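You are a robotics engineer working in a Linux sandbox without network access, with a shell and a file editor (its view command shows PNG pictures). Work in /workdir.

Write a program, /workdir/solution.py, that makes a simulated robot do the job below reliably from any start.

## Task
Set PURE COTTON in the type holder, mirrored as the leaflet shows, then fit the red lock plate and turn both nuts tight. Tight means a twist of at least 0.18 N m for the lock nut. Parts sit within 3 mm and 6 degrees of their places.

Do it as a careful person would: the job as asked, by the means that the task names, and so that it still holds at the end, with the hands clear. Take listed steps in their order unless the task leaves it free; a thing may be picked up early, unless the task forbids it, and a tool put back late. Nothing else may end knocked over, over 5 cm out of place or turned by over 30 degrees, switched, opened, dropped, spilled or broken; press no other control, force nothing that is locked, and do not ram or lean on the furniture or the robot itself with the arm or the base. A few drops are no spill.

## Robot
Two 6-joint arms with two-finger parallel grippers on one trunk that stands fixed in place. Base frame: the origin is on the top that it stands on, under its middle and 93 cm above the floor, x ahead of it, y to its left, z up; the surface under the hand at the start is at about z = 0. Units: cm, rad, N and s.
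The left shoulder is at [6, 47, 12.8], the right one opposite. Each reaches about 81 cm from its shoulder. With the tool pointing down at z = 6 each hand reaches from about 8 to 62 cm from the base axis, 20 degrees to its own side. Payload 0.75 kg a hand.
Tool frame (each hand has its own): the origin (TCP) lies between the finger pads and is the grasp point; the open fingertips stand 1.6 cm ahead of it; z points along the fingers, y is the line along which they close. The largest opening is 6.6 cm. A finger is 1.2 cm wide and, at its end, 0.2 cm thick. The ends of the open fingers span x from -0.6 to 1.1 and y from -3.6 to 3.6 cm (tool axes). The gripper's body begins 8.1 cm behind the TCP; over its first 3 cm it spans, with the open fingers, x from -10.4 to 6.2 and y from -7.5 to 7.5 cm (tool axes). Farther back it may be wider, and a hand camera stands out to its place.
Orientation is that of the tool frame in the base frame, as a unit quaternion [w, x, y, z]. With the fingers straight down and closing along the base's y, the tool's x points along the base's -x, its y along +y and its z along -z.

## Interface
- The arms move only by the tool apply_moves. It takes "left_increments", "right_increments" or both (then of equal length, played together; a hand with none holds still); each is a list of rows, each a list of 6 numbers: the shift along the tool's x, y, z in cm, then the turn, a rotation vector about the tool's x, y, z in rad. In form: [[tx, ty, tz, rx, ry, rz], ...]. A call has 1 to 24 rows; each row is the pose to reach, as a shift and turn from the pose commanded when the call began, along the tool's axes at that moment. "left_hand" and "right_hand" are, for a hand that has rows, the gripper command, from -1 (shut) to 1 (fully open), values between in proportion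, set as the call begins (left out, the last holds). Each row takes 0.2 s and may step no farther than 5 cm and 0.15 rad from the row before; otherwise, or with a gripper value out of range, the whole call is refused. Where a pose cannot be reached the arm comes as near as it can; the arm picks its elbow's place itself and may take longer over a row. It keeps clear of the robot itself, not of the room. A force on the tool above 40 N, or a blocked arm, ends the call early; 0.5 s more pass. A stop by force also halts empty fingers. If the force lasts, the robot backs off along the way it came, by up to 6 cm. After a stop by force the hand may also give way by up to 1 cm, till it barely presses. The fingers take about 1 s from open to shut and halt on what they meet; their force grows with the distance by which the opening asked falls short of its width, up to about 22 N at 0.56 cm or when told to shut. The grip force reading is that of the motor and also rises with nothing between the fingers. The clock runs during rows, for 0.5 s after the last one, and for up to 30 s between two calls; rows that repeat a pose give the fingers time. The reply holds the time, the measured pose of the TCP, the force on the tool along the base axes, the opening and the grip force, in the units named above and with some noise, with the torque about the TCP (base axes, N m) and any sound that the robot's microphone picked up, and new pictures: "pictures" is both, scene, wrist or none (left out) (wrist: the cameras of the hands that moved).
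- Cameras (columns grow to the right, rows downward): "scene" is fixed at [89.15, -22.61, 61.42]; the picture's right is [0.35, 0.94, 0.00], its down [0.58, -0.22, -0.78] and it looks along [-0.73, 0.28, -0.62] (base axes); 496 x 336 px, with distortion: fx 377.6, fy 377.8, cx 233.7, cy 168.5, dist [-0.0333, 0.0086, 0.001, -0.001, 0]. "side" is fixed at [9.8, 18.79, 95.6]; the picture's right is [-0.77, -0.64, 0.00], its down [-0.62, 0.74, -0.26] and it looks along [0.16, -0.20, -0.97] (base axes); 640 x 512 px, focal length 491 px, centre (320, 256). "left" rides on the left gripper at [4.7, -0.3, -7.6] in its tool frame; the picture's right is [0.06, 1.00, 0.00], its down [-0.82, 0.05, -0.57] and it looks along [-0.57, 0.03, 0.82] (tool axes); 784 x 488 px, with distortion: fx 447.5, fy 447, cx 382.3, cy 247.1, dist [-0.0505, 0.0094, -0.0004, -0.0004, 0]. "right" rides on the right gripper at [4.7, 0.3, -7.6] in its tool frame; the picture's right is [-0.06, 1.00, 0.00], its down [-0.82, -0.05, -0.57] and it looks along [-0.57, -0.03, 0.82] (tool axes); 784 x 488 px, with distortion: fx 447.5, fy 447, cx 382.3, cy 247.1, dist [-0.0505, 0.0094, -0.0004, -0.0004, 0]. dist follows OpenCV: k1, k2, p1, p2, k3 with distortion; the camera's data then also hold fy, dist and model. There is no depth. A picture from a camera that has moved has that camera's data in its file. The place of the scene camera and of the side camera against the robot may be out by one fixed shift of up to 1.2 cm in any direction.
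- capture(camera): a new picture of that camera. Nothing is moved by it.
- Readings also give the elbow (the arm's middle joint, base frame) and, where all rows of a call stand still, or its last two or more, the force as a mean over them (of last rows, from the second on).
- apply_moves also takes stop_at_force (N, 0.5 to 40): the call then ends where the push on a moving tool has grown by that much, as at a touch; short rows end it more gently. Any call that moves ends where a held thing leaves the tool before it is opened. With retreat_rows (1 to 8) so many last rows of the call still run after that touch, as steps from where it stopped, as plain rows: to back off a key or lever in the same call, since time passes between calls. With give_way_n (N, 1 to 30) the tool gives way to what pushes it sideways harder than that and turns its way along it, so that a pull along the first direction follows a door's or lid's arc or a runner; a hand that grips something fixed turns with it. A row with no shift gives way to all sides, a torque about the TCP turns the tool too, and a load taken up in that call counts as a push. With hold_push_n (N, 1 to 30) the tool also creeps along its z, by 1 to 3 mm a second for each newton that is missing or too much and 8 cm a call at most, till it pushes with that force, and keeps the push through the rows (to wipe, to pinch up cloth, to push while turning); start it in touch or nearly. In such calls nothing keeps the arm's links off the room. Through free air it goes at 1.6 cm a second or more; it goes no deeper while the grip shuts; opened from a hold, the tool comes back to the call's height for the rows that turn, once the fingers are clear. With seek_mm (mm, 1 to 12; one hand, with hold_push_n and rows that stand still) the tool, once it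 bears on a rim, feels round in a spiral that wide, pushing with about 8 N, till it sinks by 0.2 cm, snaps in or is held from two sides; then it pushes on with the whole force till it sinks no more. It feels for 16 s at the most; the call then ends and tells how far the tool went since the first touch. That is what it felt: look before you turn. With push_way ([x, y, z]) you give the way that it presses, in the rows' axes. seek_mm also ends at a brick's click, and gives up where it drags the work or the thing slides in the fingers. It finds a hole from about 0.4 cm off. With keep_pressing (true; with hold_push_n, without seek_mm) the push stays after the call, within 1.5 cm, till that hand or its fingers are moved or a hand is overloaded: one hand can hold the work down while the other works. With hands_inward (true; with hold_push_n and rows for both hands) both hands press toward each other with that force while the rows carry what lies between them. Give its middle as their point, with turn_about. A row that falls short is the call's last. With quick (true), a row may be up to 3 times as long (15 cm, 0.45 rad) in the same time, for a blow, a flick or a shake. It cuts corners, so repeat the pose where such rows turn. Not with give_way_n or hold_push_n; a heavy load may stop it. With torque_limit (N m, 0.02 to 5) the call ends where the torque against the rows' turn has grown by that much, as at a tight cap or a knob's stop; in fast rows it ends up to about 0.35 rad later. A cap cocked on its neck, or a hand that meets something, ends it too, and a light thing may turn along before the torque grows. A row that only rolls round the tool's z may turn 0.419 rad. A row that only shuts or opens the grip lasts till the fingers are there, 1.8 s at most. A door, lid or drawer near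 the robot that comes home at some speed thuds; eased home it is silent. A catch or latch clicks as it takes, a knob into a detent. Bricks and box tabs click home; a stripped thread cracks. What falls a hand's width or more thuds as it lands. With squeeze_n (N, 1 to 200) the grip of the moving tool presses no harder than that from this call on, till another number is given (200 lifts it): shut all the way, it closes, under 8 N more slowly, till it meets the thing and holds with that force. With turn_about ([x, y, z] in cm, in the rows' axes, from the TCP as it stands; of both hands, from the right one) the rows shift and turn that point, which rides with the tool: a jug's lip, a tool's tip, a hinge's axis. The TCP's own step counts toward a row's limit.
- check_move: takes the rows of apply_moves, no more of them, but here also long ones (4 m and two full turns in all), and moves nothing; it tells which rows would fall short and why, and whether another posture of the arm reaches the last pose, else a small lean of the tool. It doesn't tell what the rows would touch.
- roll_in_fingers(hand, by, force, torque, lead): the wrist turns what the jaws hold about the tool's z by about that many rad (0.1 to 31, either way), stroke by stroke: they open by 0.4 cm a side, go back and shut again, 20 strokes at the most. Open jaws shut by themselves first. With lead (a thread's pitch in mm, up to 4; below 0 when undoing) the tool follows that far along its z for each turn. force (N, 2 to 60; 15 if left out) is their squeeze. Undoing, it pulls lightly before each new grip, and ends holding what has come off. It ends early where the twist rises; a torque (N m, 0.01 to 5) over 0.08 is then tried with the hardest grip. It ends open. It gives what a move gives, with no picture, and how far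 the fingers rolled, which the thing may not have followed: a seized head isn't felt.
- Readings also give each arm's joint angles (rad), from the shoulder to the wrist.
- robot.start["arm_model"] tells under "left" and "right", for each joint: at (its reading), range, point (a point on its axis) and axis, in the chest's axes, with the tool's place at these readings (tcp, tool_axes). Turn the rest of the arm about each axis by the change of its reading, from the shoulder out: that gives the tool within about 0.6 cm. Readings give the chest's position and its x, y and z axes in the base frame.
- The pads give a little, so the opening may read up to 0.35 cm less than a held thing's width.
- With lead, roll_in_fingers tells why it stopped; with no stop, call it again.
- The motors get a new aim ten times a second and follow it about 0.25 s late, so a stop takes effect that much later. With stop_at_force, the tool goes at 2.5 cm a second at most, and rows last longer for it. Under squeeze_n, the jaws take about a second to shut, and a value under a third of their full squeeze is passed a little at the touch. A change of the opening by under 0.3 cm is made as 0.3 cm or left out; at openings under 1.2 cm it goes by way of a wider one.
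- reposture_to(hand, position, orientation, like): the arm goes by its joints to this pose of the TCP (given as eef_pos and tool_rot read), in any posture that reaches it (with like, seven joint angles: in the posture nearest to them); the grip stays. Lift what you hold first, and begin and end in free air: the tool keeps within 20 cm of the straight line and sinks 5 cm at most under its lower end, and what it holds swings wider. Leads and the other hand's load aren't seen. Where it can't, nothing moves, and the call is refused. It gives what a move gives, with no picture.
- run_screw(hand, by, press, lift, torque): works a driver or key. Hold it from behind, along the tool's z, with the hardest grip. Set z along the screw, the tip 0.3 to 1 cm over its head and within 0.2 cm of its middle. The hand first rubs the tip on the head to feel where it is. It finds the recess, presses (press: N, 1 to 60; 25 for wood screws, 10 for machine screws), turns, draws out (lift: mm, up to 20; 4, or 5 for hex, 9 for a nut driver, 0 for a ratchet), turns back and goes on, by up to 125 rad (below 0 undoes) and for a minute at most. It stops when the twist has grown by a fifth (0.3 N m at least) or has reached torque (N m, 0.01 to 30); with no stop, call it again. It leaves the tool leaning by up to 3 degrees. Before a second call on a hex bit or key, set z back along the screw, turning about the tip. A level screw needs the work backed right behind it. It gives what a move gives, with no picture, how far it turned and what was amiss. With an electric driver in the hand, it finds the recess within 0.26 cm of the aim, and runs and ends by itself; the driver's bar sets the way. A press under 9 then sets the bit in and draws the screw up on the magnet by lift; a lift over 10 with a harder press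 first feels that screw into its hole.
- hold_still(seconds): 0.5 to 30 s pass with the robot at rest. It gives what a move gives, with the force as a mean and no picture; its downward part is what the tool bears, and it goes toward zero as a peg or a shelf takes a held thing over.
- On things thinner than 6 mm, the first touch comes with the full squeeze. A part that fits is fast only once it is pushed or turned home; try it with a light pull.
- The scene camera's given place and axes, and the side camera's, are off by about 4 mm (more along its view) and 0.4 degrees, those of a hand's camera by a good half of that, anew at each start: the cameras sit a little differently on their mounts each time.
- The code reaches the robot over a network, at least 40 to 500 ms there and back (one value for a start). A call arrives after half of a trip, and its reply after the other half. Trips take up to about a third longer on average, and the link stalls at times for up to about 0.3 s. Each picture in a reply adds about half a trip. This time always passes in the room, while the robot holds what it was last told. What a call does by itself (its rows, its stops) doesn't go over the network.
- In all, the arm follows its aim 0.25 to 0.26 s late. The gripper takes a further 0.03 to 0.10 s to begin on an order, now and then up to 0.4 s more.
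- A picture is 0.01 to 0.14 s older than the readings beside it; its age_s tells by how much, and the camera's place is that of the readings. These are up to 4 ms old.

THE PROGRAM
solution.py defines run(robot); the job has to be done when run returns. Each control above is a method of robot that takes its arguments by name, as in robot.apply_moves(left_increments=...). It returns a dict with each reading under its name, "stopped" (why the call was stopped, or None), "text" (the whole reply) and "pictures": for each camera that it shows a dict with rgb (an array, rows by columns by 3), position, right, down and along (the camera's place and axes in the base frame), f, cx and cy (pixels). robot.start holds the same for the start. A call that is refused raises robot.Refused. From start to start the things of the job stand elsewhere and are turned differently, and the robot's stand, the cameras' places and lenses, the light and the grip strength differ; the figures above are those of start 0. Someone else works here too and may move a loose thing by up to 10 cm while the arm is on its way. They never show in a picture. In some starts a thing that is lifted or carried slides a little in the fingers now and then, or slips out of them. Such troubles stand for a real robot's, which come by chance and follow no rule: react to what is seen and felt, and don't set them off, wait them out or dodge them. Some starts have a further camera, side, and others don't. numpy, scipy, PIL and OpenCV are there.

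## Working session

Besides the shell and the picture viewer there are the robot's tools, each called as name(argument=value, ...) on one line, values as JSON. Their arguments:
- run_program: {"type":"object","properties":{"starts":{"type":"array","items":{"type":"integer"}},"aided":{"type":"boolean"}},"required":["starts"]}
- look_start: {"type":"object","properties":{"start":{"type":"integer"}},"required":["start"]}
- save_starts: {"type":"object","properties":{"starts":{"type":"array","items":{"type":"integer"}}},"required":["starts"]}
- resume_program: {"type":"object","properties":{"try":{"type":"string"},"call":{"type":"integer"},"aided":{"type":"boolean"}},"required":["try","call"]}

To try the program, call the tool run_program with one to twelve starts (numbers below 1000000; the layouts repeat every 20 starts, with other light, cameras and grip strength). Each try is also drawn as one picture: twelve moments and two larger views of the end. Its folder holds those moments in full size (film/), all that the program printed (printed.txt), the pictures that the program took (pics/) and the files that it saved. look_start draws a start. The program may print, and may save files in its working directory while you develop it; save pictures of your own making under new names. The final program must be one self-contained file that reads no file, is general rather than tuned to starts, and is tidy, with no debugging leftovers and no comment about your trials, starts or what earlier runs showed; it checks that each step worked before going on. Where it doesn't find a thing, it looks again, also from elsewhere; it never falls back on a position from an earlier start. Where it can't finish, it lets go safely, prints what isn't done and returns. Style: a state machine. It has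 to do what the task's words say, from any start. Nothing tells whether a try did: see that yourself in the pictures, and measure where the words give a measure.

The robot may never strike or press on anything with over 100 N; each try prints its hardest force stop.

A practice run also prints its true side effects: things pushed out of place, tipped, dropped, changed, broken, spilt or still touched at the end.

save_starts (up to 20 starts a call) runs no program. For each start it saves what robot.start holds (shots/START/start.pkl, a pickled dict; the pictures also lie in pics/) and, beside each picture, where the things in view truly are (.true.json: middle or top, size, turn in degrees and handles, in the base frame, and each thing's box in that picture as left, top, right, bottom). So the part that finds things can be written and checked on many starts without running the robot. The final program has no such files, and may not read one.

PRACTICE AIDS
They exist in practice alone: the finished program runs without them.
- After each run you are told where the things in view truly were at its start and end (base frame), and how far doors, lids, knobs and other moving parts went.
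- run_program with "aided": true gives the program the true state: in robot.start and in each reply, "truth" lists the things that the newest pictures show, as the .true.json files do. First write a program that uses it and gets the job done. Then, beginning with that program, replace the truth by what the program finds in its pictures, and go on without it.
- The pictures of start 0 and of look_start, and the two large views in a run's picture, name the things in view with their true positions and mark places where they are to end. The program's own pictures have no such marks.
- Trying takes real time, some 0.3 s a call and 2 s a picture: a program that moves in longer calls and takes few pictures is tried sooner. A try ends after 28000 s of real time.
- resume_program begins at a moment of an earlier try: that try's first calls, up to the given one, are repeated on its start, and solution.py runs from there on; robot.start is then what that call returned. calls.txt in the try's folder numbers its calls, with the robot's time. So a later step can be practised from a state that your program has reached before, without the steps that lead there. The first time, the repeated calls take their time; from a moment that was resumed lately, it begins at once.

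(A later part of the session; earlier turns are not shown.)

```bash
cd /workdir; cat src/f_bench.py src/g_plan.py
```

```text
# ---------------------------------------------------------------- what lies where

class Place:
    """Where a part belongs, in the holder's frame, and the places that have to be filled before it.

    The `heights` over its `spot` are where the part begins to be guided, where it is surely in, and where it
    is let go. `play` is how it may sit there, `tolerance` how far off it may be seen to be (shift and turn).
    """

    def __init__(self, kind, spot, after, heights, play, tolerance):
        self.kind, self.spot, self.after = kind, spot, list(after)
        self.entry, self.inside, self.depth = heights
        self.play, self.tolerance = np.array(play), np.array(tolerance)
        self.filled = self.tight = False


def offset_from(holder, spot, T):
    """The shift and turn of a pose from a spot on the holder, in the holder's axes."""
    seen = inv(holder) @ T
    return np.r_[seen[:3, 3] - spot[:3, 3], rotvec(seen[:3, :3] @ spot[:3, :3].T)]


def list_places():
    types = []
    for names, side in ROWS:
        x, row = WALL_X, []
        for kind in map(TYPES.get, names):
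            row.append(Place(kind, shift(x + kind.size[0] / 2, side * ROW_Y, FLOOR), row, (RAIL - FLOOR, 0.65, 0.05),
                             (0.06, 0.04, 0.02, 0.003, 0.003, 0.025), (0.3, 0.2, 0.3, 0.1, 0.1, 0.1)))
            x += kind.size[0]
        types += row
    plate = Place(PLATE, shift(STUD_X - PLATE_HOLE_X, 0, FLOOR), types, (STUD_TOP - FLOOR, 1.35, 0.95),
                  (0.04, 0.04, 0.02, 0.003, 0.003, 0.01), (0.3, 0.3, 0.25, 0.06, 0.08, 0.08))
    top = FLOOR + PLATE.size[2]
    nuts = [Place(NUT, shift(STUD_X, side * STUD_Y, top), [plate], (STUD_TOP - top, 0.95, 0.7),
                  (0.04, 0.04, 0.3, 0.01, 0.01, 0), (0.3, 0.3, 1., 0.15, 0.15, 7)) for side in (1, -1)]
    return types + [plate] + nuts


class Terrain:
    """Heights of everything on the table, for keeping the hand clear of it.

    `strip` is the width of the free table between the mat and the leaflet.
    """
    CELL, LOW, COUNT = 0.25, np.array([-20., -70.]), np.array([440, 560])

    def __init__(self, mat, solids, strip=3.6):
        spots = np.stack(np.meshgrid(*(low + self.CELL * np.arange(count) for low, count in zip(self.LOW, self.COUNT)), [0.]), -1)[:, :, 0]
        far, right = np.moveaxis(apply(inv(mat), spots)[..., :2] * (1, -1) - MAT_SIZE / 2, -1, 0)
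        paper = apply(inv(mat @ flat_pose(7.4, 24.6, 0, 11 * DEG)), spots)[..., :2].min(-1)
        self.height = np.float32(np.maximum.reduce([
            MAT_TOP * (beyond_mat(mat, spots) < 0),
            np.clip(2 * (far - strip), 0, 40),                  # the leaflet
            11.7 * (paper > 0),                                 # the stack of paper
            3.6 * (right > 4.8), 6.6 * (right > 6.4),           # the tools beside the mat
            6 * (norm(spots) < 5)]))                            # the foot of the robot's trunk
        for points in solids:
            mask = np.zeros(self.height.shape, np.uint8)
            cv2.fillConvexPoly(mask, cv2.convexHull(np.int32(np.round((points[:, :2] - self.LOW) / self.CELL * 16))), 1, cv2.LINE_8, 4)
            np.maximum(self.height, mask * np.float32(points[:, 2].max()), out=self.height)
        self._widened = {}

    def over(self, points, margin):
        """How high points are over the highest thing within a margin of them."""
        if margin not in self._widened:
            size = 2 * int(margin / self.CELL) + 1
            self._widened[margin] = cv2.dilate(self.height, cv2.getStructuringElement(cv2.MORPH_ELLIPSE, (size, size)))
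        at = np.clip(np.round((points[..., :2] - self.LOW) / self.CELL), 0, self.COUNT - 1).astype(int)
        return points[..., 2] - self._widened[margin][at[..., 1], at[..., 0]]

    def hand_fits(self, tools, gaps, fingers=FINGER_POINTS):
        """Whether the hand has room at these poses, to work between things."""
        fingers = np.vstack([points for gap in gaps for points in on_fingers(fingers, gap)])
        return (self.over(carry(tools, BODY_POINTS), 1).min(-1) > 0.8) & (self.over(carry(tools, fingers), 0.25).min(-1) > 0.1)

    def headroom(self, tools, gap, load=None):
        """How high the hand and its load pass over things."""
        points = np.vstack([BODY_POINTS, *on_fingers(FINGER_POINTS, gap)] + ([load.hull] if load else []))
        return self.over(carry(tools, points), 1.5).min(-1)


class Bench:
    """The mat, the holder with its places, and the loose parts."""

    def __init__(self, mat, calibration):
        self.mat, self.calibration = mat, calibration
        self.places, self.parts, self.foreign = list_places(), [], []
        self.holder_known = False

    @property
    def holder(self):
        return self.calibration.holder()

    def set_parts(self, holder=None):
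        holder = self.holder if holder is None else holder
        return [Part(place.kind, holder @ place.spot) for place in self.places if place.filled]

    def open_places(self):
        return [place for place in self.places if not place.filled and all(other.filled for other in place.after)]

    def unfill(self, place, part):
        """Count a place's part, and the types after it in its row, as loose parts that lie on the holder."""
        for other in self.places:
            if other.filled and place in other.after and other.kind not in (PLATE, NUT):
                other.filled = False
                self.add(Part(other.kind, self.holder @ other.spot))
        place.filled = False
        self.add(part)

    def place_of(self, part):
        """The open place in which a part sits already, if there is one."""
        for place in self.open_places():
            for turn in place.kind.turns * (place.kind is part.kind):
                if (abs(offset_from(self.holder, place.spot @ turn, part.pose)) < place.tolerance).all():
                    return place

    def on_holder(self, part):
        return box_distance(apply(inv(self.holder), part.centre)[:2], -HOLDER_SIZE / 2, HOLDER_SIZE / 2) < 0.6

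    def outward(self, point):
        """The direction in which a point lies from the mat, or from its middle if it is well on it."""
        own = apply(inv(self.mat), point)[:2]
        beyond = own - np.clip(own, 2 - MAT_SIZE / 2, MAT_SIZE / 2 - 2)
        return self.mat[:3, :2] @ unit(beyond if beyond.any() else own)

    def add(self, part):
        """Take in a part in the stead of whatever was thought to lie there; any good picture overrules it."""
        part.distance = np.inf
        self.parts = [other for other in self.parts if norm(other.centre - part.centre) > 1.3] + [part]

    def doubt(self, part):
        part.kind, part.sure = PLATE if part.kind is PLATE else BLOCK, False

    def forget(self):
        """Let new pictures overrule all that is known of the loose parts. Tipped ones are measured anew."""
        self.parts = [part for part in self.parts if part.upright]
        for part in self.parts:
            part.distance = np.inf

    def terrain(self, without=None):
        solids = [part.hull for part in self.parts + self.foreign + self.set_parts() if part is not without]
        if self.holder_known:
            studs = [((STUD_X - 0.4, y - 0.4, 0), (STUD_X + 0.4, y + 0.4, STUD_TOP)) for y in (STUD_Y, -STUD_Y)]
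            solids += [apply(self.holder, corners(*box)) for box in HOLDER.boxes + studs]
        farthest = max((apply(inv(self.mat), part.centre)[0] for part in self.parts if part.sure), default=0)
        return Terrain(self.mat, solids, np.clip(farthest + 0.5 - MAT_SIZE[0] / 2, 3.6, 4.6))

    def observe(self, view):
        """Bring the list of loose parts up to date with a picture."""
        known = self.set_parts()
        seen = find_parts(view, self.mat, known)
        free = uncovered(view, known) & view.clear
        for part in seen:
            if self.on_holder(part):
                self.doubt(part)

        def same(old, new):
            return apart(view, old, new) < 1.7

        seen = [new for new in seen if new.sure or not any(same(old, new) for old in self.foreign)]
        for old in list(self.parts):
            matches = [new for new in seen if same(old, new)]
            if any(new.sure > old.sure or (new.sure == old.sure and new.distance < old.distance + 2) for new in matches):
                self.parts.remove(old)
            elif matches:
                seen = [new for new in seen if new not in matches]
            elif view.sees(view.project(old.hull)).all():
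                shadow = view.shadow(old.hull)
                if free[shadow].all() and (view.brass | view.red)[shadow].mean() < 0.1:
                    self.parts.remove(old)
        self.parts += seen

    def confirm(self, view, expected):
        """The part that was expected, with its pose as a close picture has it; None if it isn't there."""
        part = min(self.parts, key=lambda part: norm(part.centre - expected.centre), default=None)
        if part is None or part.kind is not expected.kind or not part.sure or norm(part.centre - expected.centre) > 2:
            return None
        up = abs(part.pose[2, :3])
        spread = np.r_[0.4 - 0.2 * up, 0.01 + 0.1 * up * (part.kind is not NUT) + 0.05 * (up.max() < 0.99)]
        cover = [Body(HOLDER, self.holder)] + [Body(other.kind.shape, other.pose) for other in self.parts + self.set_parts() if other is not part]
        flat_nut = part.kind is NUT and up[2] > 0.99
        body = searched_flat_nut(view, part.centre, spread, 24, cover) if flat_nut else searched(view, part, spread, 24, cover)
        if body.score < 0.45:
            self.doubt(part)
            return None
        part.pose = body.pose
        return part


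# ---------------------------------------------------------------- choosing grips and viewpoints

DOWN = np.diag([-1., 1, -1])
ATTITUDES = np.array([rot(Z * yaw) @ DOWN @ rot(Y * pitch) @ rot(X * lean)
                      for yaw, pitch, lean in grid(range(0, 360, 15), range(-24, 49, 12), range(-30, 31, 15)) * DEG])
APPROACH = shift(0, 0, -5)

# `tool` is the hand's pose in the part's frame before it shuts, `hold` the part's in the hand's afterward.
# With no `opening` the fingers stand shut beside the part, to push it.
Grip = collections.namedtuple('Grip', 'arm part tool hold opening fitting cost')
# `spot` is where the part is left: in the holder's frame if it goes to a `place`, else in the base frame.
Plan = collections.namedtuple('Plan', 'grip place spot cost')


def viewpoints(arm, terrain, targets, distance):
    """Tool poses in which the camera has one of the targets in free sight, and its lines of sight."""
    mount = arm.mount()
    ray = mount[:3, :3] @ unit(np.array([0, -0.37 if arm.load else -0.14, 1]))
    tools = pose(ATTITUDES, np.reshape(targets, (-1, 1, 3)) - ATTITUDES @ (mount[:3, 3] + ray * distance)).reshape(-1, 4, 4)
    tools = tools[arm.can_reach(tools)]
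    sight = carry(tools, mount[:3, 3] + np.outer(np.linspace(0, distance - 5, 8), ray))
    tools = tools[(terrain.headroom(tools, arm.FULL_GAP, arm.load) > 2.5) & (terrain.over(sight, 0).min(-1) > 0)]
    return tools, tools[:, :3, :3] @ ray


def can_approach(arm, terrain, tools):
    """Whether the hand gets to these poses, from where it hovers and looks."""
    hovers = tools @ APPROACH
    return arm.can_reach(tools) & arm.can_reach(hovers, 0.3) & terrain.hand_fits(hovers, [arm.FULL_GAP])


def grips_of(bench, arms, part):
    """All ways to take hold of a part that are in reach and leave the hand room.

    Where room is short the fingers open less wide, and at last their tips may brush what is under them.
    """
    terrain, kind, grips = bench.terrain(without=part), part.kind, []
    depth = kind.depth if part.upright else max(kind.depth, 0.3 * (kind is not PLATE))
    for (k, axis), sign in itertools.product(enumerate(kind.closings), (1, -1)):
        y = part.pose[:3, :3] @ axis * sign
        if abs(y[2]) > 0.5:
            continue
        down, width = unit(y * y[2] - Z), np.ptp(kind.hull @ axis)
        pitch, skew = (grid(range(-40, 41, 10), [0] if kind in (NUT, PLATE) else [0, -20, 20]) * DEG).T
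        z = Rotation.from_rotvec(np.outer(pitch, y)).apply(down)
        tips = part.centre + np.outer(depth - 0.53 * abs(np.sin(pitch)), down)
        square = pose(np.stack([np.cross(y, z), y + 0 * z, z], -1), tips) @ shift(*-TIP)
        tools = pose(Rotation.from_rotvec(np.outer(skew, down)).as_matrix() @ square[:, :3, :3], tips) @ shift(*-TIP)
        costs = 3 * abs(pitch) + 4 * pitch ** 2 + 15 * abs(skew)
        fitting = (part.upright and k < kind.fitting) & (skew == 0) & (abs(pitch) < (25 if kind is NUT else 45) * DEG)
        for arm in arms:
            left = can_approach(arm, terrain, tools)
            for room, brush, dearer in ((2., 0, 0), (1.1, 0, 3), (1.1, 0.4, 15)):
                opening = min(width + room, arm.FULL_GAP)
                fits = left & terrain.hand_fits(shift(0, 0, brush) @ tools, (width + 0.5, opening))
                fits &= terrain.hand_fits(tools @ shift(0, 0, -2), [opening])
                grips += [Grip(arm, part, inv(part.pose) @ tools[n], inv(square[n]) @ part.pose, opening,
                               fitting[n], costs[n] + dearer + 0.5 * arm.effort(tools[n])) for n in np.flatnonzero(fits)]
                left &= ~fits & (skew == 0)
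    return grips


def plan_fit(bench, grips, place):
    """The cheapest of these grips with which the part goes straight to its place."""
    plans = []
    for arm in {grip.arm for grip in grips if grip.fitting}:
        options = [(grip, place.spot @ turn) for grip in grips if grip.fitting and grip.arm is arm for turn in place.kind.turns]
        tools = bench.holder @ np.array([spot for _, spot in options]) @ inv(np.array([grip.hold for grip, _ in options]))
        good = arm.can_reach(tools, 1.5) & arm.can_reach(shift(0, 0, 6) @ tools, 0.2)
        good &= bench.terrain().hand_fits(tools, [3], FINGER_POINTS[FINGER_POINTS[:, 2] < -1])
        costs = np.array([grip.cost for grip, _ in options]) + 0.3 * arm.effort(tools) + 3 * (~arm.can_reach(tools, 3))
        plans += [Plan(options[n][0], place, options[n][1], costs[n]) for n in np.flatnonzero(good)]
    return min(plans, key=lambda plan: plan.cost, default=None)


def ways_to_rest(part):
    """Attitudes for putting a part down: (as it is let go, as it comes to rest, cost).

    A part that is let go within 20 degrees of standing on a side falls onto that side.
    """
    R = part.pose[:3, :3]
    sides = [side for side in np.vstack([np.eye(3), -np.eye(3)]) if side[2] == 0]
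    if part.kind is NUT and R[2, 2] > -0.98:
        sides = [unit(R[2] * (1, 1, 0))]
    ups = [(Z, 0)] if R[2, 2] > -0.5 else []
    if R[2, 2] < 0.5:
        ups += [(side, 20) for side in sides if (R @ side)[2] > 0.5 or R[2, 2] <= -0.5]
    for up, cost in ups:
        turn = rotvec(turn_between(R @ up, Z))
        for short in (0, 10 * DEG, 20 * DEG):
            if not short or short < norm(turn) - 20 * DEG:
                yield rot(turn - short * unit(turn)) @ R, rot(turn) @ R, cost + 8 * short


def can_go_on(bench, arms, part):
    """Whether a part that lay so could be set, or if it lies on its side, be stood up."""
    grips = grips_of(bench, arms, part)
    if part.upright:
        return all(plan_fit(bench, grips, place) for place in [p for p in bench.places if p.kind is part.kind and not p.filled][:1])
    return tilt_of(part.pose) < 0.2 or any(grip.tool[2, 2] < -0.55 for grip in grips)


def plan_put(bench, arms, grips, anyhow=False):
    """A grip and a free spot on the mat where the part lies better for what comes next.

    With `anyhow` any spot will do, at worst the one that the part came from.
    """
    if not grips:
        return None
    part = grips[0].part
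    terrain, kind = bench.terrain(without=part), part.kind
    radius = norm(kind.size[:2]) / 2
    spots = apply(bench.mat, grid(np.arange(-16, 16.1, 1.5), np.arange(-22.5, 23, 1.5), [MAT_TOP]))
    spots = spots[(terrain.over(spots, radius + 1.6) > -0.1) & (beyond_mat(bench.mat, spots) < -radius - 0.8)]
    nearness = 0.15 * norm(spots[:, :2] - (27, 0)) + 0.05 * norm(spots - part.centre)
    spots, nearness = spots[np.argsort(nearness)[:70]], np.sort(nearness)[:70]
    yaws = turns(2, np.arange(0, 360, 20) * DEG)
    options = [(grip.cost + cost, grip, let_go, rest) for grip in grips for let_go, rest, cost in ways_to_rest(part)
               if (let_go @ grip.hold[:3, :3].T)[2, 2] < -np.cos(46 * DEG)]
    checks = 0
    for cost, grip, let_go, rest in sorted(options, key=lambda option: option[0])[:60 if len(spots) else 0]:
        def lying(R):
            lowest = ((kind.hull - kind.middle) @ R.T)[:, 2].min()
            return (pose(yaws @ R, spots[:, None] - Z * lowest) @ shift(*-kind.middle)).reshape(-1, 4, 4)

        tools = lying(let_go) @ inv(grip.hold)
        good = grip.arm.can_reach(tools, 2) & grip.arm.can_reach(shift(0, 0, 6) @ tools)
        good[good] = terrain.hand_fits(tools[good], (2.5, grip.opening)) & grip.arm.can_reach(tools[good] @ APPROACH, 0.5)
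        costs = np.repeat(nearness, len(yaws)) + 0.3 * grip.arm.effort(tools) + np.where(good, 0, np.inf)
        for _ in range(6):
            n = costs.argmin()
            if np.isinf(costs[n]) or checks > 60:
                break
            checks += 1
            there, part.pose = part.pose, lying(rest)[n]
            better = can_go_on(bench, arms, part) or anyhow and checks > 12
            part.pose = there
            if better:
                return Plan(grip, None, lying(let_go)[n], cost + costs[n])
            costs[n % len(yaws)::len(yaws)] += 5
            costs[n - n % len(yaws):][:len(yaws)] += 1
    return Plan(grips[0], None, part.pose, 0) if anyhow else None


def plan_push(bench, arms, part):
    """A push on one side of a part that has no room for a grip, which slides it to where it has, or off the holder."""
    around, terrain, hull, there, stray = bench.terrain(), bench.terrain(without=part), part.hull, part.pose, bench.on_holder(part)
    sides = [unit(axis * (sign, sign, 0)) for axis in there[:3, :3].T for sign in (1, -1) if abs(axis[2]) < 0.5]
    plans = []
    for way, length in itertools.product(sides, (2.5, 4.5, 7, 9.5, 12) if stray else (2.5, 4.5)):
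        steps = pose(position=np.outer(np.linspace(0, length, int(1.6 * length)), way))
        part.pose = steps[-1] @ there
        if stray and not bench.on_holder(part):
            part.pose = laid_down(part)
        over_edge = beyond_mat(bench.mat, part.centre) > -1.5 and hull[:, 2].min() > MAT_TOP / 2
        free = not over_edge and min(terrain.over(carry(steps[1:], hull), 0).min(), terrain.over(part.hull, 0).min()) > -0.4
        room, spot, part.pose = free and len(grips_of(bench, arms, part)), part.pose, there
        tip = part.centre + way * (((hull - part.centre) @ way).min() - 1.1)
        ground = max(hull[:, 2].min(), MAT_TOP * (beyond_mat(bench.mat, part.centre) < 0))
        tools = pose(ATTITUDES, (*tip[:2], max(ground + 0.35, tip[2] - 0.9))) @ shift(*-TIP)
        stroke = shift(*way * 0.6) @ steps[:, None] @ tools
        for arm in arms if room else []:
            good = can_approach(arm, around, tools) & around.hand_fits(tools, [0]) & (arm.can_reach(stroke) & terrain.hand_fits(stroke, [0])).all(0)
            costs = 6 * angle_between(tools[:, :3, 2], -Z) + 0.3 * arm.effort(tools) - np.log(room) + 0.1 * length * stray
            plans += [Plan(Grip(arm, part, inv(there) @ tools[n], None, 0, False, costs[n]), None, spot, costs[n]) for n in np.flatnonzero(good)]
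    return min(plans, key=lambda plan: plan.cost, default=None)
```

```bash
cd /workdir; cat src/h_skills.py
```

```text
# ---------------------------------------------------------------- skills

class HolderLost(Trouble):
    """The holder is not where it was."""


Match = collections.namedtuple('Match', 'score holder info model')


class Skills:
    """Moving and looking with one arm at a time, while the other stays parked."""

    def __init__(self, robot):
        self.link, self.calibration = Link(robot), Calibration()
        self.arms = [Arm(side, self.link, self.calibration) for side in ('right', 'left')]
        self.bench = None

    def park(self, arm):
        side = np.sign(arm.kinematics.shoulder[1])
        self.travel(pose(rot(Z * side * -20 * DEG) @ DOWN, (27, 41 * side, 22)), arm=arm)

    def use(self, arm):
        if arm is not self.arm:
            self.park(self.arm)
            self.arm = arm

    def travel(self, target, opening=None, arm=None):
        """Go to a pose; where the direct way comes near to the trunk, swing away from that first."""
        arm = arm or self.arm
        ends = np.array([arm.angles, arm.joints_for(target)])
        if arm.kinematics.trunk_room(np.linspace(*ends, 30)).min() < arm.TRUNK_MARGIN - 0.5:
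            for joints in ends:
                self.go_over(arm, np.r_[min(joints[0], 1.15), joints[1] - 0.15, joints[2:]], opening)
        self.go_over(arm, ends[1], opening)

    def go_over(self, arm, joints, opening):
        """Take the joints to these angles, with the shoulder raised as far as the things in the way ask for."""
        way = np.linspace(arm.angles, joints, 30)
        raises = np.outer(np.arange(0, 0.6, 0.05), (0, -1, 0, 0, 0, 0))
        tools = arm.kinematics.forward(way + raises[:, None] + arm.offsets)
        room = self.bench.terrain().headroom(tools, max(arm.gap, opening or 0), arm.load)
        needed = np.minimum(2.3, np.maximum(room[0, 0] + np.arange(30), 0) - 0.05)
        needed = np.minimum(needed, np.maximum(room[0, -1] + np.arange(30)[::-1], 0) - 0.05)
        up = raises[np.minimum((room - needed).min(1), 0).argmax()]
        arm.follow(way[0], way[-1], -up[1], opening=opening)

    def look_at(self, point, distance, bearing, slant, arms=None, earlier=()):
        """A picture of a point, taken as nearly as can be from that bearing and slant, unlike earlier ones."""
        wanted = rot(Z * bearing) @ rot(Y * slant) @ -Z
        terrain, options = self.bench.terrain(), []
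        for arm, farther in itertools.product(arms or [self.arm], (0, 6)):
            tools, rays = viewpoints(arm, terrain, point, distance + farther)
            costs = 14 * angle_between(rays, wanted) + arm.effort(tools) + 3 * angle_between(tools[:, :3, 2], -Z)
            costs += 0.5 * farther + 6 * (arm is not self.arm) + 30 * (angle_between(rays, -Z) > 58 * DEG)
            for view in earlier:
                costs += 40 * np.maximum(45 * DEG - angle_between(rays, point - view.pose[:3, 3]), 0)
            options += [(costs.min(), arm, tools[costs.argmin()])] if len(tools) else []
        if not options:
            raise Trouble('no viewpoint is in reach')
        _, arm, tool = min(options, key=lambda option: option[0])
        self.use(arm)
        self.travel(tool, opening=None if arm.load else arm.FULL_GAP)
        view = arm.look()
        if arm.load:
            self.see_load(view)
        return view

    def bearing_of(self, point):
        """The direction from the working arm's shoulder to a point."""
        return np.arctan2(*(point - self.arm.kinematics.shoulder)[1::-1])

    def match_holder(self, view, by_ends=False):
        """Fit the edges of the holder and of what is set in it. Returns its pose as the picture has it.

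        Of fits that are nearly as good, the one nearest to what was expected is taken.
        With `by_ends` the score is no better than that of the holder's crosswise edges.
        """
        calibration, expected = self.calibration, self.calibration.holder()

        def model(mean):
            return inv(calibration.holder(mean)) @ view.camera_model(mean)

        def bodies():
            return [Body(HOLDER, expected)] + [Body(p.kind.shape, expected @ p.spot, p.play) for p in self.bench.places if p.filled]

        doubt = calibration.doubt(model)
        spread = np.sqrt(np.diag(doubt))
        reach = int(np.clip(2.5 * np.hypot(spread[:2].max() * view.scale(expected[:3, 3]), spread[3:5].max() * view.focal[0]), 9, 66))
        rolls = np.arange(-int(70 * spread[5]), int(70 * spread[5]) + 1) * 2 * DEG
        options = []
        for start in [view.pose] + camera_guesses(view, bodies(), reach, rolls):
            moved = bodies()
            camera, info = fit(view, moved, (10, 7, 5, 3, 2, 2), doubt=3 * doubt, start=start)
            score = sum(body.score * body.count for body in moved) / max(sum(body.count for body in moved), 60)
            holder = view.pose @ inv(camera) @ expected
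            if by_ends:
                ends = Body(HOLDER_ENDS, holder)
                fit(view, [ends], (2,), [Body(part.kind.shape, part.pose) for part in self.bench.set_parts(holder)])
                score = min(score, ends.score + 0.1)
            change = pose_to_twist(inv(view.pose) @ camera)
            options.append((score - 0.005 * change @ np.linalg.solve(doubt, change), Match(score, holder, info, model)))
        return max(options, key=lambda option: option[0])[1]

    def learn(self, view, match):
        """Let the calibration take in a picture of the holder, if it shows that well."""
        return match.score > 0.62 and self.calibration.update(match.model, inv(match.holder) @ view.pose, match.info, Calibration.PLAY)

    def see_holder(self, view):
        """The holder's pose as this picture has it, which cancels the arm's errors near here."""
        self.calibration.loosen_holder(0.2)
        match = self.match_holder(view)
        if match.score < 0.5:
            raise HolderLost('the holder is not where it was')
        self.calibration.put_holder(match.holder, 0.05)
        return match.holder

    def see_load(self, view):
        """Find how the part sits between the fingers, where it may have slid or swung, and mask it out.

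        Returns whether it was made out.
        """
        arm, load = self.arm, self.arm.load
        closing = abs(load.pose[1, :3])
        spread = np.r_[0.3 - 0.22 * closing, 0.02 + (0.01 if load.kind is NUT else 0.1) * closing]
        best = None
        for swing, x, z in sorted(grid((0, -0.2, 0.2, -0.45, 0.45), (0, -0.35, 0.35), (0, -0.35, 0.4)), key=norm):
            start = pose(rot(Y * swing), TIP + (x, 0, z)) @ shift(*-TIP) @ load.pose
            body = Body(load.kind.shape, inv(arm.mount()) @ start, spread, held=True)
            fit(view, [body], (12, 7, 4, 2, 2))
            if best is None or body.score > best.score + (0.07 if swing else 0.03):
                best = body
            if best.score > 0.7:
                break
        if best.score > 0.4:
            load.pose = arm.mount() @ best.pose
        view.clear &= ~view.shadow(apply(view.pose @ inv(arm.mount()), load.hull), 8)
        return best.score > 0.4

    def see_place(self, view, holder, place):
        """The fit of the part in a place, and how far it is off in the holder's axes (shift and turn).

        It is taken to sit as it should unless another pose fits clearly better.
        """
        cover = [Body(HOLDER, holder)] + [Body(p.kind.shape, holder @ p.spot) for p in self.bench.places if p.filled and p is not place]
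        loose = np.maximum(3 * place.play, (0.3, 0.15, 0.2, 0.05, 0.05, 0.001))
        starts = [(0, z, place.play, 0.15) for z in (0, 0.55) if z < place.tolerance[2]] + [(0, 0, loose, 0), (0, 0.55, loose, 0), (0.35, 0, loose, 0)]
        fits = [(fitted(view, place.kind, holder @ shift(x, 0, z) @ place.spot, spread, (8, 5, 3, 2), cover), favour) for x, z, spread, favour in starts]
        body, _ = max(fits, key=lambda option: option[0].score + option[1])
        return body, offset_from(holder, place.spot, body.pose)

    def sight(self):
        """Look at the held part and the holder together; returns the holder's pose."""
        view = self.arm.look()
        if not self.see_load(view):
            raise Trouble(f'the {self.arm.load.kind.name} cannot be made out between the fingers')
        return self.see_holder(view)

    def steer(self, target, within, rounds=4):
        """Bring the fingertips to a pose by small steps, to `within` so much along the holder's axes.

        Returns how far off they still are.
        """
        arm, axes = self.arm, self.bench.holder[:3, :3]
        for left in range(rounds, -1, -1):
            miss = (apply(arm.tool, TIP) - apply(target, TIP)) @ axes
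            wrong, askew = abs(miss) > within, norm(rotvec(arm.tool[:3, :3].T @ target[:3, :3])) > 1.6 * DEG
            if not left or not (askew or wrong.any()):
                return miss
            if askew or wrong[2] or norm(miss * wrong) > 0.33:
                arm.nudge(target, 0.6)
            else:
                arm.trim(axes @ -(miss * wrong))

    def let_go(self, opening, back):
        """Open the fingers and draw the hand back."""
        self.arm.load = None
        self.arm.grip(opening)
        self.arm.lift(back)

    def over_nut(self, arm, foot):
        """The tool's poses, from the first to the last of the longest stroke that it can make round a nut."""
        terrain, rolls = self.bench.terrain(), np.linspace(-2.6, 2.6, 27)
        outward = unit((foot - arm.kinematics.shoulder) * (1, 1, 0))
        for lean in np.arange(0, 10, 3) * DEG:
            tool = pose(rot(np.cross(outward, Z) * lean) @ DOWN, foot) @ shift(0, 0, -TIP[2])
            tools = tool @ pose(turns(2, rolls - arm.hand_of * arm.joints_for(tool)[5]))
            good = arm.can_reach(tools) & (terrain.over(carry(tools, BODY_POINTS), 1).min(-1) > 0.8)
            stroke = max((list(run) for free, run in itertools.groupby(range(len(rolls)), good.__getitem__) if free), key=len, default=[])
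            if len(stroke) > 8:
                return lean - 0.004 * len(stroke), tools[stroke]
        return np.inf, None
```

```bash
cd /workdir; sed -n 1,290p src/i_job.py
```

```text
# ---------------------------------------------------------------- the state machine

class Job(Skills):
    """Each state does one step and returns the next state."""
    ASIDE = 0.5  # how far from the row a type is lowered
    NUT_OPENING = 4.8
    TIGHT = 0.24  # N m as the wrist reads it: 0.18 on the nut, and the wrist's own friction

    def __init__(self, robot):
        super().__init__(robot)
        self.tries = collections.Counter()
        self.plan = self.doubtful = self.unseen = self.sighted = self.nut = self.stroke = None
        self.survey_views, self.checked = [], False
        self.hitches = Trouble, robot.Refused, ValueError, cv2.error  # the last two come of a useless picture

    def run(self):
        state = self.prepare
        while state:
            try:
                state = state()
            except self.hitches as trouble:
                print(f'{state.__name__}: {trouble}')
                self.bench.holder_known &= not isinstance(trouble, HolderLost)
                state = self.recover if self.may('recover', 30) else None
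        self.finish()

    def may(self, what, limit):
        self.tries[what] += 1
        return self.tries[what] <= limit

    # Getting to know the bench

    def prepare(self):
        """Find the hand cameras' mounts and the mat, and get one arm out of the way."""
        pictures = self.link.robot.start['pictures']
        for arm in self.arms:
            arm.calibrate_mount(pictures[arm.side])
        mat = find_mat([View(picture) for picture in pictures.values()])
        self.bench = Bench(shift(35, 0, 0) if mat is None else mat, self.calibration)
        self.park(self.arms[1])
        return self.find_holder

    def find_holder(self):
        """Look for the holder from above, and tell its two ends apart."""
        if not self.may('find holder', 10):
            return None
        bench, calibration = self.bench, self.calibration
        for n, (x, y) in enumerate([(-4, -1), (3, 0), (-7, -9), (-7, 9), (7, -9), (7, 9)], self.tries['find holder'] - 1):
            target = apply(bench.mat, (x, y, MAT_TOP))
            bearing = self.bearing_of(target) - n % 3 * 0.7
            rough = find_holder(self.look_at(target, 33, bearing, 15 * DEG), bench.mat)
            if rough is not None:
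                view = self.look_at(rough[:3, 3], 28, bearing + wrap(yaw_of(rough) + np.pi / 2 * n - bearing, np.pi), 25 * DEG)
                rough = find_holder(view, bench.mat)
            if rough is not None:
                matches = []
                for turn in (0, np.pi):
                    calibration.put_holder(rough @ pose(rot(Z * turn)), 1.2)
                    matches.append(self.match_holder(view, by_ends=True))
                worse, best = sorted(matches, key=lambda match: match.score)
                calibration.put_holder(best.holder, 3)
                if best.score > worse.score + 0.1 and self.learn(view, best):
                    bench.holder_known = True
                    return self.choose
        return self.find_holder

    def calibrate(self):
        """Learn the working arm's errors from pictures of the holder from several sides."""
        centre, good = self.bench.holder[:3, 3] + Z, 0
        for bearing, slant, distance in ((0, 40, 21), (70, 30, 22), (130, 40, 19), (-60, 45, 19), (-125, 28, 22), (30, 20, 25), (180, 35, 22)):
            view = self.look_at(centre, distance, self.bearing_of(centre) + bearing * DEG, slant * DEG)
            good += self.learn(view, self.match_holder(view, by_ends=True))
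            if good == 5:
                break
        if good < 4:
            raise HolderLost('the holder was not seen often enough')
        self.arm.calibrated = True
        return self.choose

    def begin_survey(self):
        """Mark the ground on which parts are to be looked for, more of it each time."""
        if not self.may('survey', 8):
            return None
        bench = self.bench
        spots = apply(bench.mat, grid(np.arange(-27.5, 19, 2), np.arange(-26, 35, 2), [2.5]))
        near = beyond_mat(bench.mat, spots) < 3.3 + 3 * (self.tries['survey'] - 1)
        self.unseen, self.survey_views = spots[near & (Terrain(bench.mat, []).over(spots, 0.5) > 0)], []
        bench.forget()
        if self.tries['survey'] % 3 == 0:
            bench.foreign = []
        return self.check_holder if bench.set_parts() else self.choose

    def survey(self):
        """Take pictures with the working arm of as much of the unseen ground as it can see well."""
        arm, bench = self.arm, self.bench
        rounds = self.tries['survey']
        targets = apply(bench.mat, grid(np.linspace(-15, 15, 5), np.linspace(-21, 21, 6), [2.5])) + (rounds - 1) % 3
        tools, rays = viewpoints(arm, bench.terrain(), targets, 28 - 3 * ((rounds - 1) % 2))
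        tools = tools[angle_between(rays, -Z) < 28 * DEG]
        shows = arm.would_show(tools, self.unseen)
        last = all(other.surveyed == rounds or other is arm for other in self.arms)
        while True:
            best = (shows.sum(1) / (6 + arm.effort(tools))).argmax()
            if shows[best].sum() < (1 if last else 14):
                break
            self.travel(tools[best], opening=arm.FULL_GAP)
            self.survey_views.append(arm.look())
            self.unseen, shows = self.unseen[~shows[best]], shows[:, ~shows[best]]
        arm.surveyed = rounds
        if not last:
            self.use(next(other for other in self.arms if other is not arm))
            return self.choose
        for view in self.survey_views:
            view.pose = view.camera_model(self.calibration.mean)
        mat = find_mat(self.survey_views)
        bench.mat = bench.mat if mat is None else mat
        for view in self.survey_views:
            bench.observe(view)
        self.unseen, self.survey_views = None, []
        return self.choose

    def inspect(self):
        """Look from several sides at something that does not lie as parts usually do, till it is clear."""
        bench, vague = self.bench, self.doubtful
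        outward, taken, views, middles = bench.outward(vague.centre), [], [], []
        others = bench.set_parts() + [other for other in bench.parts if other.sure]
        bench.parts.remove(vague)
        bench.foreign.append(vague)
        score, part = 0, None
        for turn, slant in ((30, 25), (-100, 45), (150, 45), (-160, 40), (80, 40)):
            bearing = np.arctan2(-outward[1], -outward[0]) + (turn + 40 * self.tries['survey'] - 40) * DEG
            view = self.look_at(vague.centre, 21 if vague.kind is PLATE else 17, bearing, slant * DEG, self.arms, taken)
            seen = min(find_parts(view, bench.mat, others), key=lambda seen: apart(view, vague, seen), default=None)
            taken.append(view)
            if seen is None or apart(view, vague, seen) > 2.6:
                if len(taken) > len(views) + 1:
                    break
                continue
            if seen.sure and not bench.on_holder(seen):
                score, part = 1, seen
                break
            views.append(view)
            middles.append(view.project(seen.centre))
            if len(views) > 1:
                score, part = identify(views, vague.kind, meeting_point(views, middles, np.ones(len(views))))
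                part, clear = part and levelled(part), True
                if part and not part.kind.fitting:
                    part, clear = read_block(part, views, outward)
                if part and clear and score > 0.74 or len(views) > 2 and score < 0.45:
                    break
        if not views:
            bench.foreign.remove(vague)
            for view in taken:
                bench.observe(view)
        elif part and score > (0.6 if beyond_mat(bench.mat, part.centre) < 2 else 0.72):
            bench.foreign.remove(vague)
            place = bench.place_of(part)
            if place:
                place.filled = True
            else:
                bench.add(part)
        return self.choose

    # Deciding

    def choose(self):
        """Decide what has to be done next."""
        bench, places = self.bench, self.bench.open_places()
        if not self.may('step', 200):
            return None
        if not bench.holder_known:
            return self.find_holder
        if self.arm.load:
            return self.choose_for_load
        if not self.arm.calibrated:
            return self.calibrate
        if self.unseen is not None:
            return self.survey
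        if not self.tries['survey']:
            return self.begin_survey
        self.nut = next((place for place in bench.places if place.kind is NUT and place.filled and not place.tight), None)
        if not self.checked and (self.nut or not places or places[0].kind is PLATE):
            return self.check_holder
        if self.nut:
            return self.reach_nut
        return self.choose_part if places else None

    def choose_part(self):
        """Plan for a part that is needed now; failing that, find out more or make room."""
        bench, places = self.bench, self.bench.open_places()
        strays = [part for part in bench.parts if bench.on_holder(part)]
        known = [part for part in strays or bench.parts if part.sure]
        wanted = [part for part in known if strays or any(part.kind is place.kind for place in places)]
        lying = [part for part in known if not part.upright and part.kind not in (PLATE, NUT) and places[0].kind in TYPES.values()]
        self.plan = self.plan_for(wanted) or self.plan_for(lying)
        if self.plan:
            return self.approach
        unsure = [part for part in strays or bench.parts if not part.sure and (strays or (part.kind is PLATE) == (places[0].kind is PLATE))]
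        if unsure and not wanted:
            self.doubtful = min(unsure, key=lambda part: beyond_mat(bench.mat, part.centre))
            return self.inspect
        for part in wanted + lying:
            for other in sorted(bench.parts, key=lambda other: norm(other.centre - part.centre))[1:]:
                if norm(other.centre - part.centre) < 4 + other.kind.size.max():
                    self.doubtful, self.plan = other, self.plan_for([other] * other.sure, [])
                    if self.plan or not other.sure:
                        return self.approach if other.sure else self.inspect
            self.plan = plan_push(bench, self.arms, part)
            if self.plan:
                return self.approach
        return self.begin_survey

    def plan_for(self, parts, places=None, arms=None):
        """The best plan that takes one of these parts to an open place, or else brings it nearer to that."""
        bench = self.bench
        places = bench.open_places() if places is None else places
        grips = [[grip._replace(cost=grip.cost + 4 * (grip.arm is not self.arm)) for grip in grips_of(bench, arms or self.arms, part)]
                 for part in parts]
        plans = [plan_fit(bench, some, place) for part, some in zip(parts, grips) for place in places if place.kind is part.kind]
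        if not any(plans):
            plans = [plan_put(bench, self.arms, some) for some in grips]
        return min(filter(None, plans), key=lambda plan: plan.cost, default=None)

    def choose_for_load(self):
        """After a hitch, try the same place once more, and else put the part down."""
        bench, plan = self.bench, self.plan
        grips = [plan.grip._replace(hold=self.arm.load.pose)]
        again = plan.place in bench.open_places() and self.may((plan.place, self.tries['pick']), 2)
        self.plan = (again and plan_fit(bench, grips, plan.place)) or plan_put(bench, self.arms, grips, anyhow=True)
        if not self.plan:
            self.plan = plan
            return None
        return self.set_part if self.plan.place else self.put_aside

    # Moving a part

    def approach(self):
        """Hover over the part, look at it from close by and plan again with what is seen."""
        bench, grip = self.bench, self.plan.grip
        self.use(grip.arm)
        hover = grip.part.pose @ grip.tool @ APPROACH
        self.travel(hover, self.arm.FULL_GAP)
        view = self.arm.look()
        bench.observe(view)
        part = bench.confirm(view, grip.part)
        places = [self.plan.place] if self.plan.place else []
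        plan = part and (self.plan_for([part], places, [self.arm]) or not grip.opening and plan_push(bench, [self.arm], part))
        if not plan:
            return self.choose
        self.plan = plan
        change = pose_to_twist(inv(hover) @ part.pose @ plan.grip.tool @ APPROACH)
        near = norm(change[:3]) < 1.6 and norm(change[3:]) < 25 * DEG
        return self.go_down if near or not self.may(('approach', self.tries['step']), 2) else self.approach

    def go_down(self):
        """Lower the fingers round the part, or beside it."""
        arm, grip = self.arm, self.plan.grip
        tool = grip.part.pose @ grip.tool
        if norm(rotvec(arm.tool[:3, :3].T @ tool[:3, :3])) > 25 * DEG:
            self.travel(tool @ APPROACH)
        arm.nudge(tool @ shift(0, 0, -2.8), 1., opening=grip.opening)
        self.steer(tool @ shift(0, 0, -2.1), (0.15, 0.15, 0.5), 2)
        if (abs(self.steer(tool, (0.15, 0.15, 0.25), 5)) > (0.4, 0.4, 0.55)).any():
            self.bench.doubt(grip.part)
            raise Trouble('the fingers do not get down to the part')
        return self.pick if grip.opening else self.push

    def pick(self):
        """Take hold, check the opening and lift."""
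        arm, grip = self.arm, self.plan.grip
        part = grip.part
        self.tries['pick'] += 1
        arm.grip(0, rows=4)
        if abs(arm.gap + 0.08 - np.ptp(part.kind.hull @ grip.hold[1, :3])) > (0.33 if part.upright else 0.55):
            self.bench.doubt(part)
            raise Trouble('the part was not gripped')
        self.bench.parts.remove(part)
        arm.load = Part(part.kind, grip.hold.copy())
        arm.lift(Z * 4)
        return self.set_part if self.plan.place else self.put_aside

    def push(self):
        """Slide the part along with the shut fingers, and see where it has come to."""
        arm, part = self.arm, self.plan.grip.part
        tool, way = part.pose @ self.plan.grip.tool, (apply(self.plan.spot, part.kind.middle) - part.centre) * (1, 1, 0)
        for length in np.linspace(0, norm(way) + 0.8, max(5, int(norm(way))))[1:]:
            self.steer(shift(*unit(way) * length) @ tool, 0.3, 2)
        if self.bench.on_holder(part):
            self.bench.doubt(part)
            self.checked = False
```

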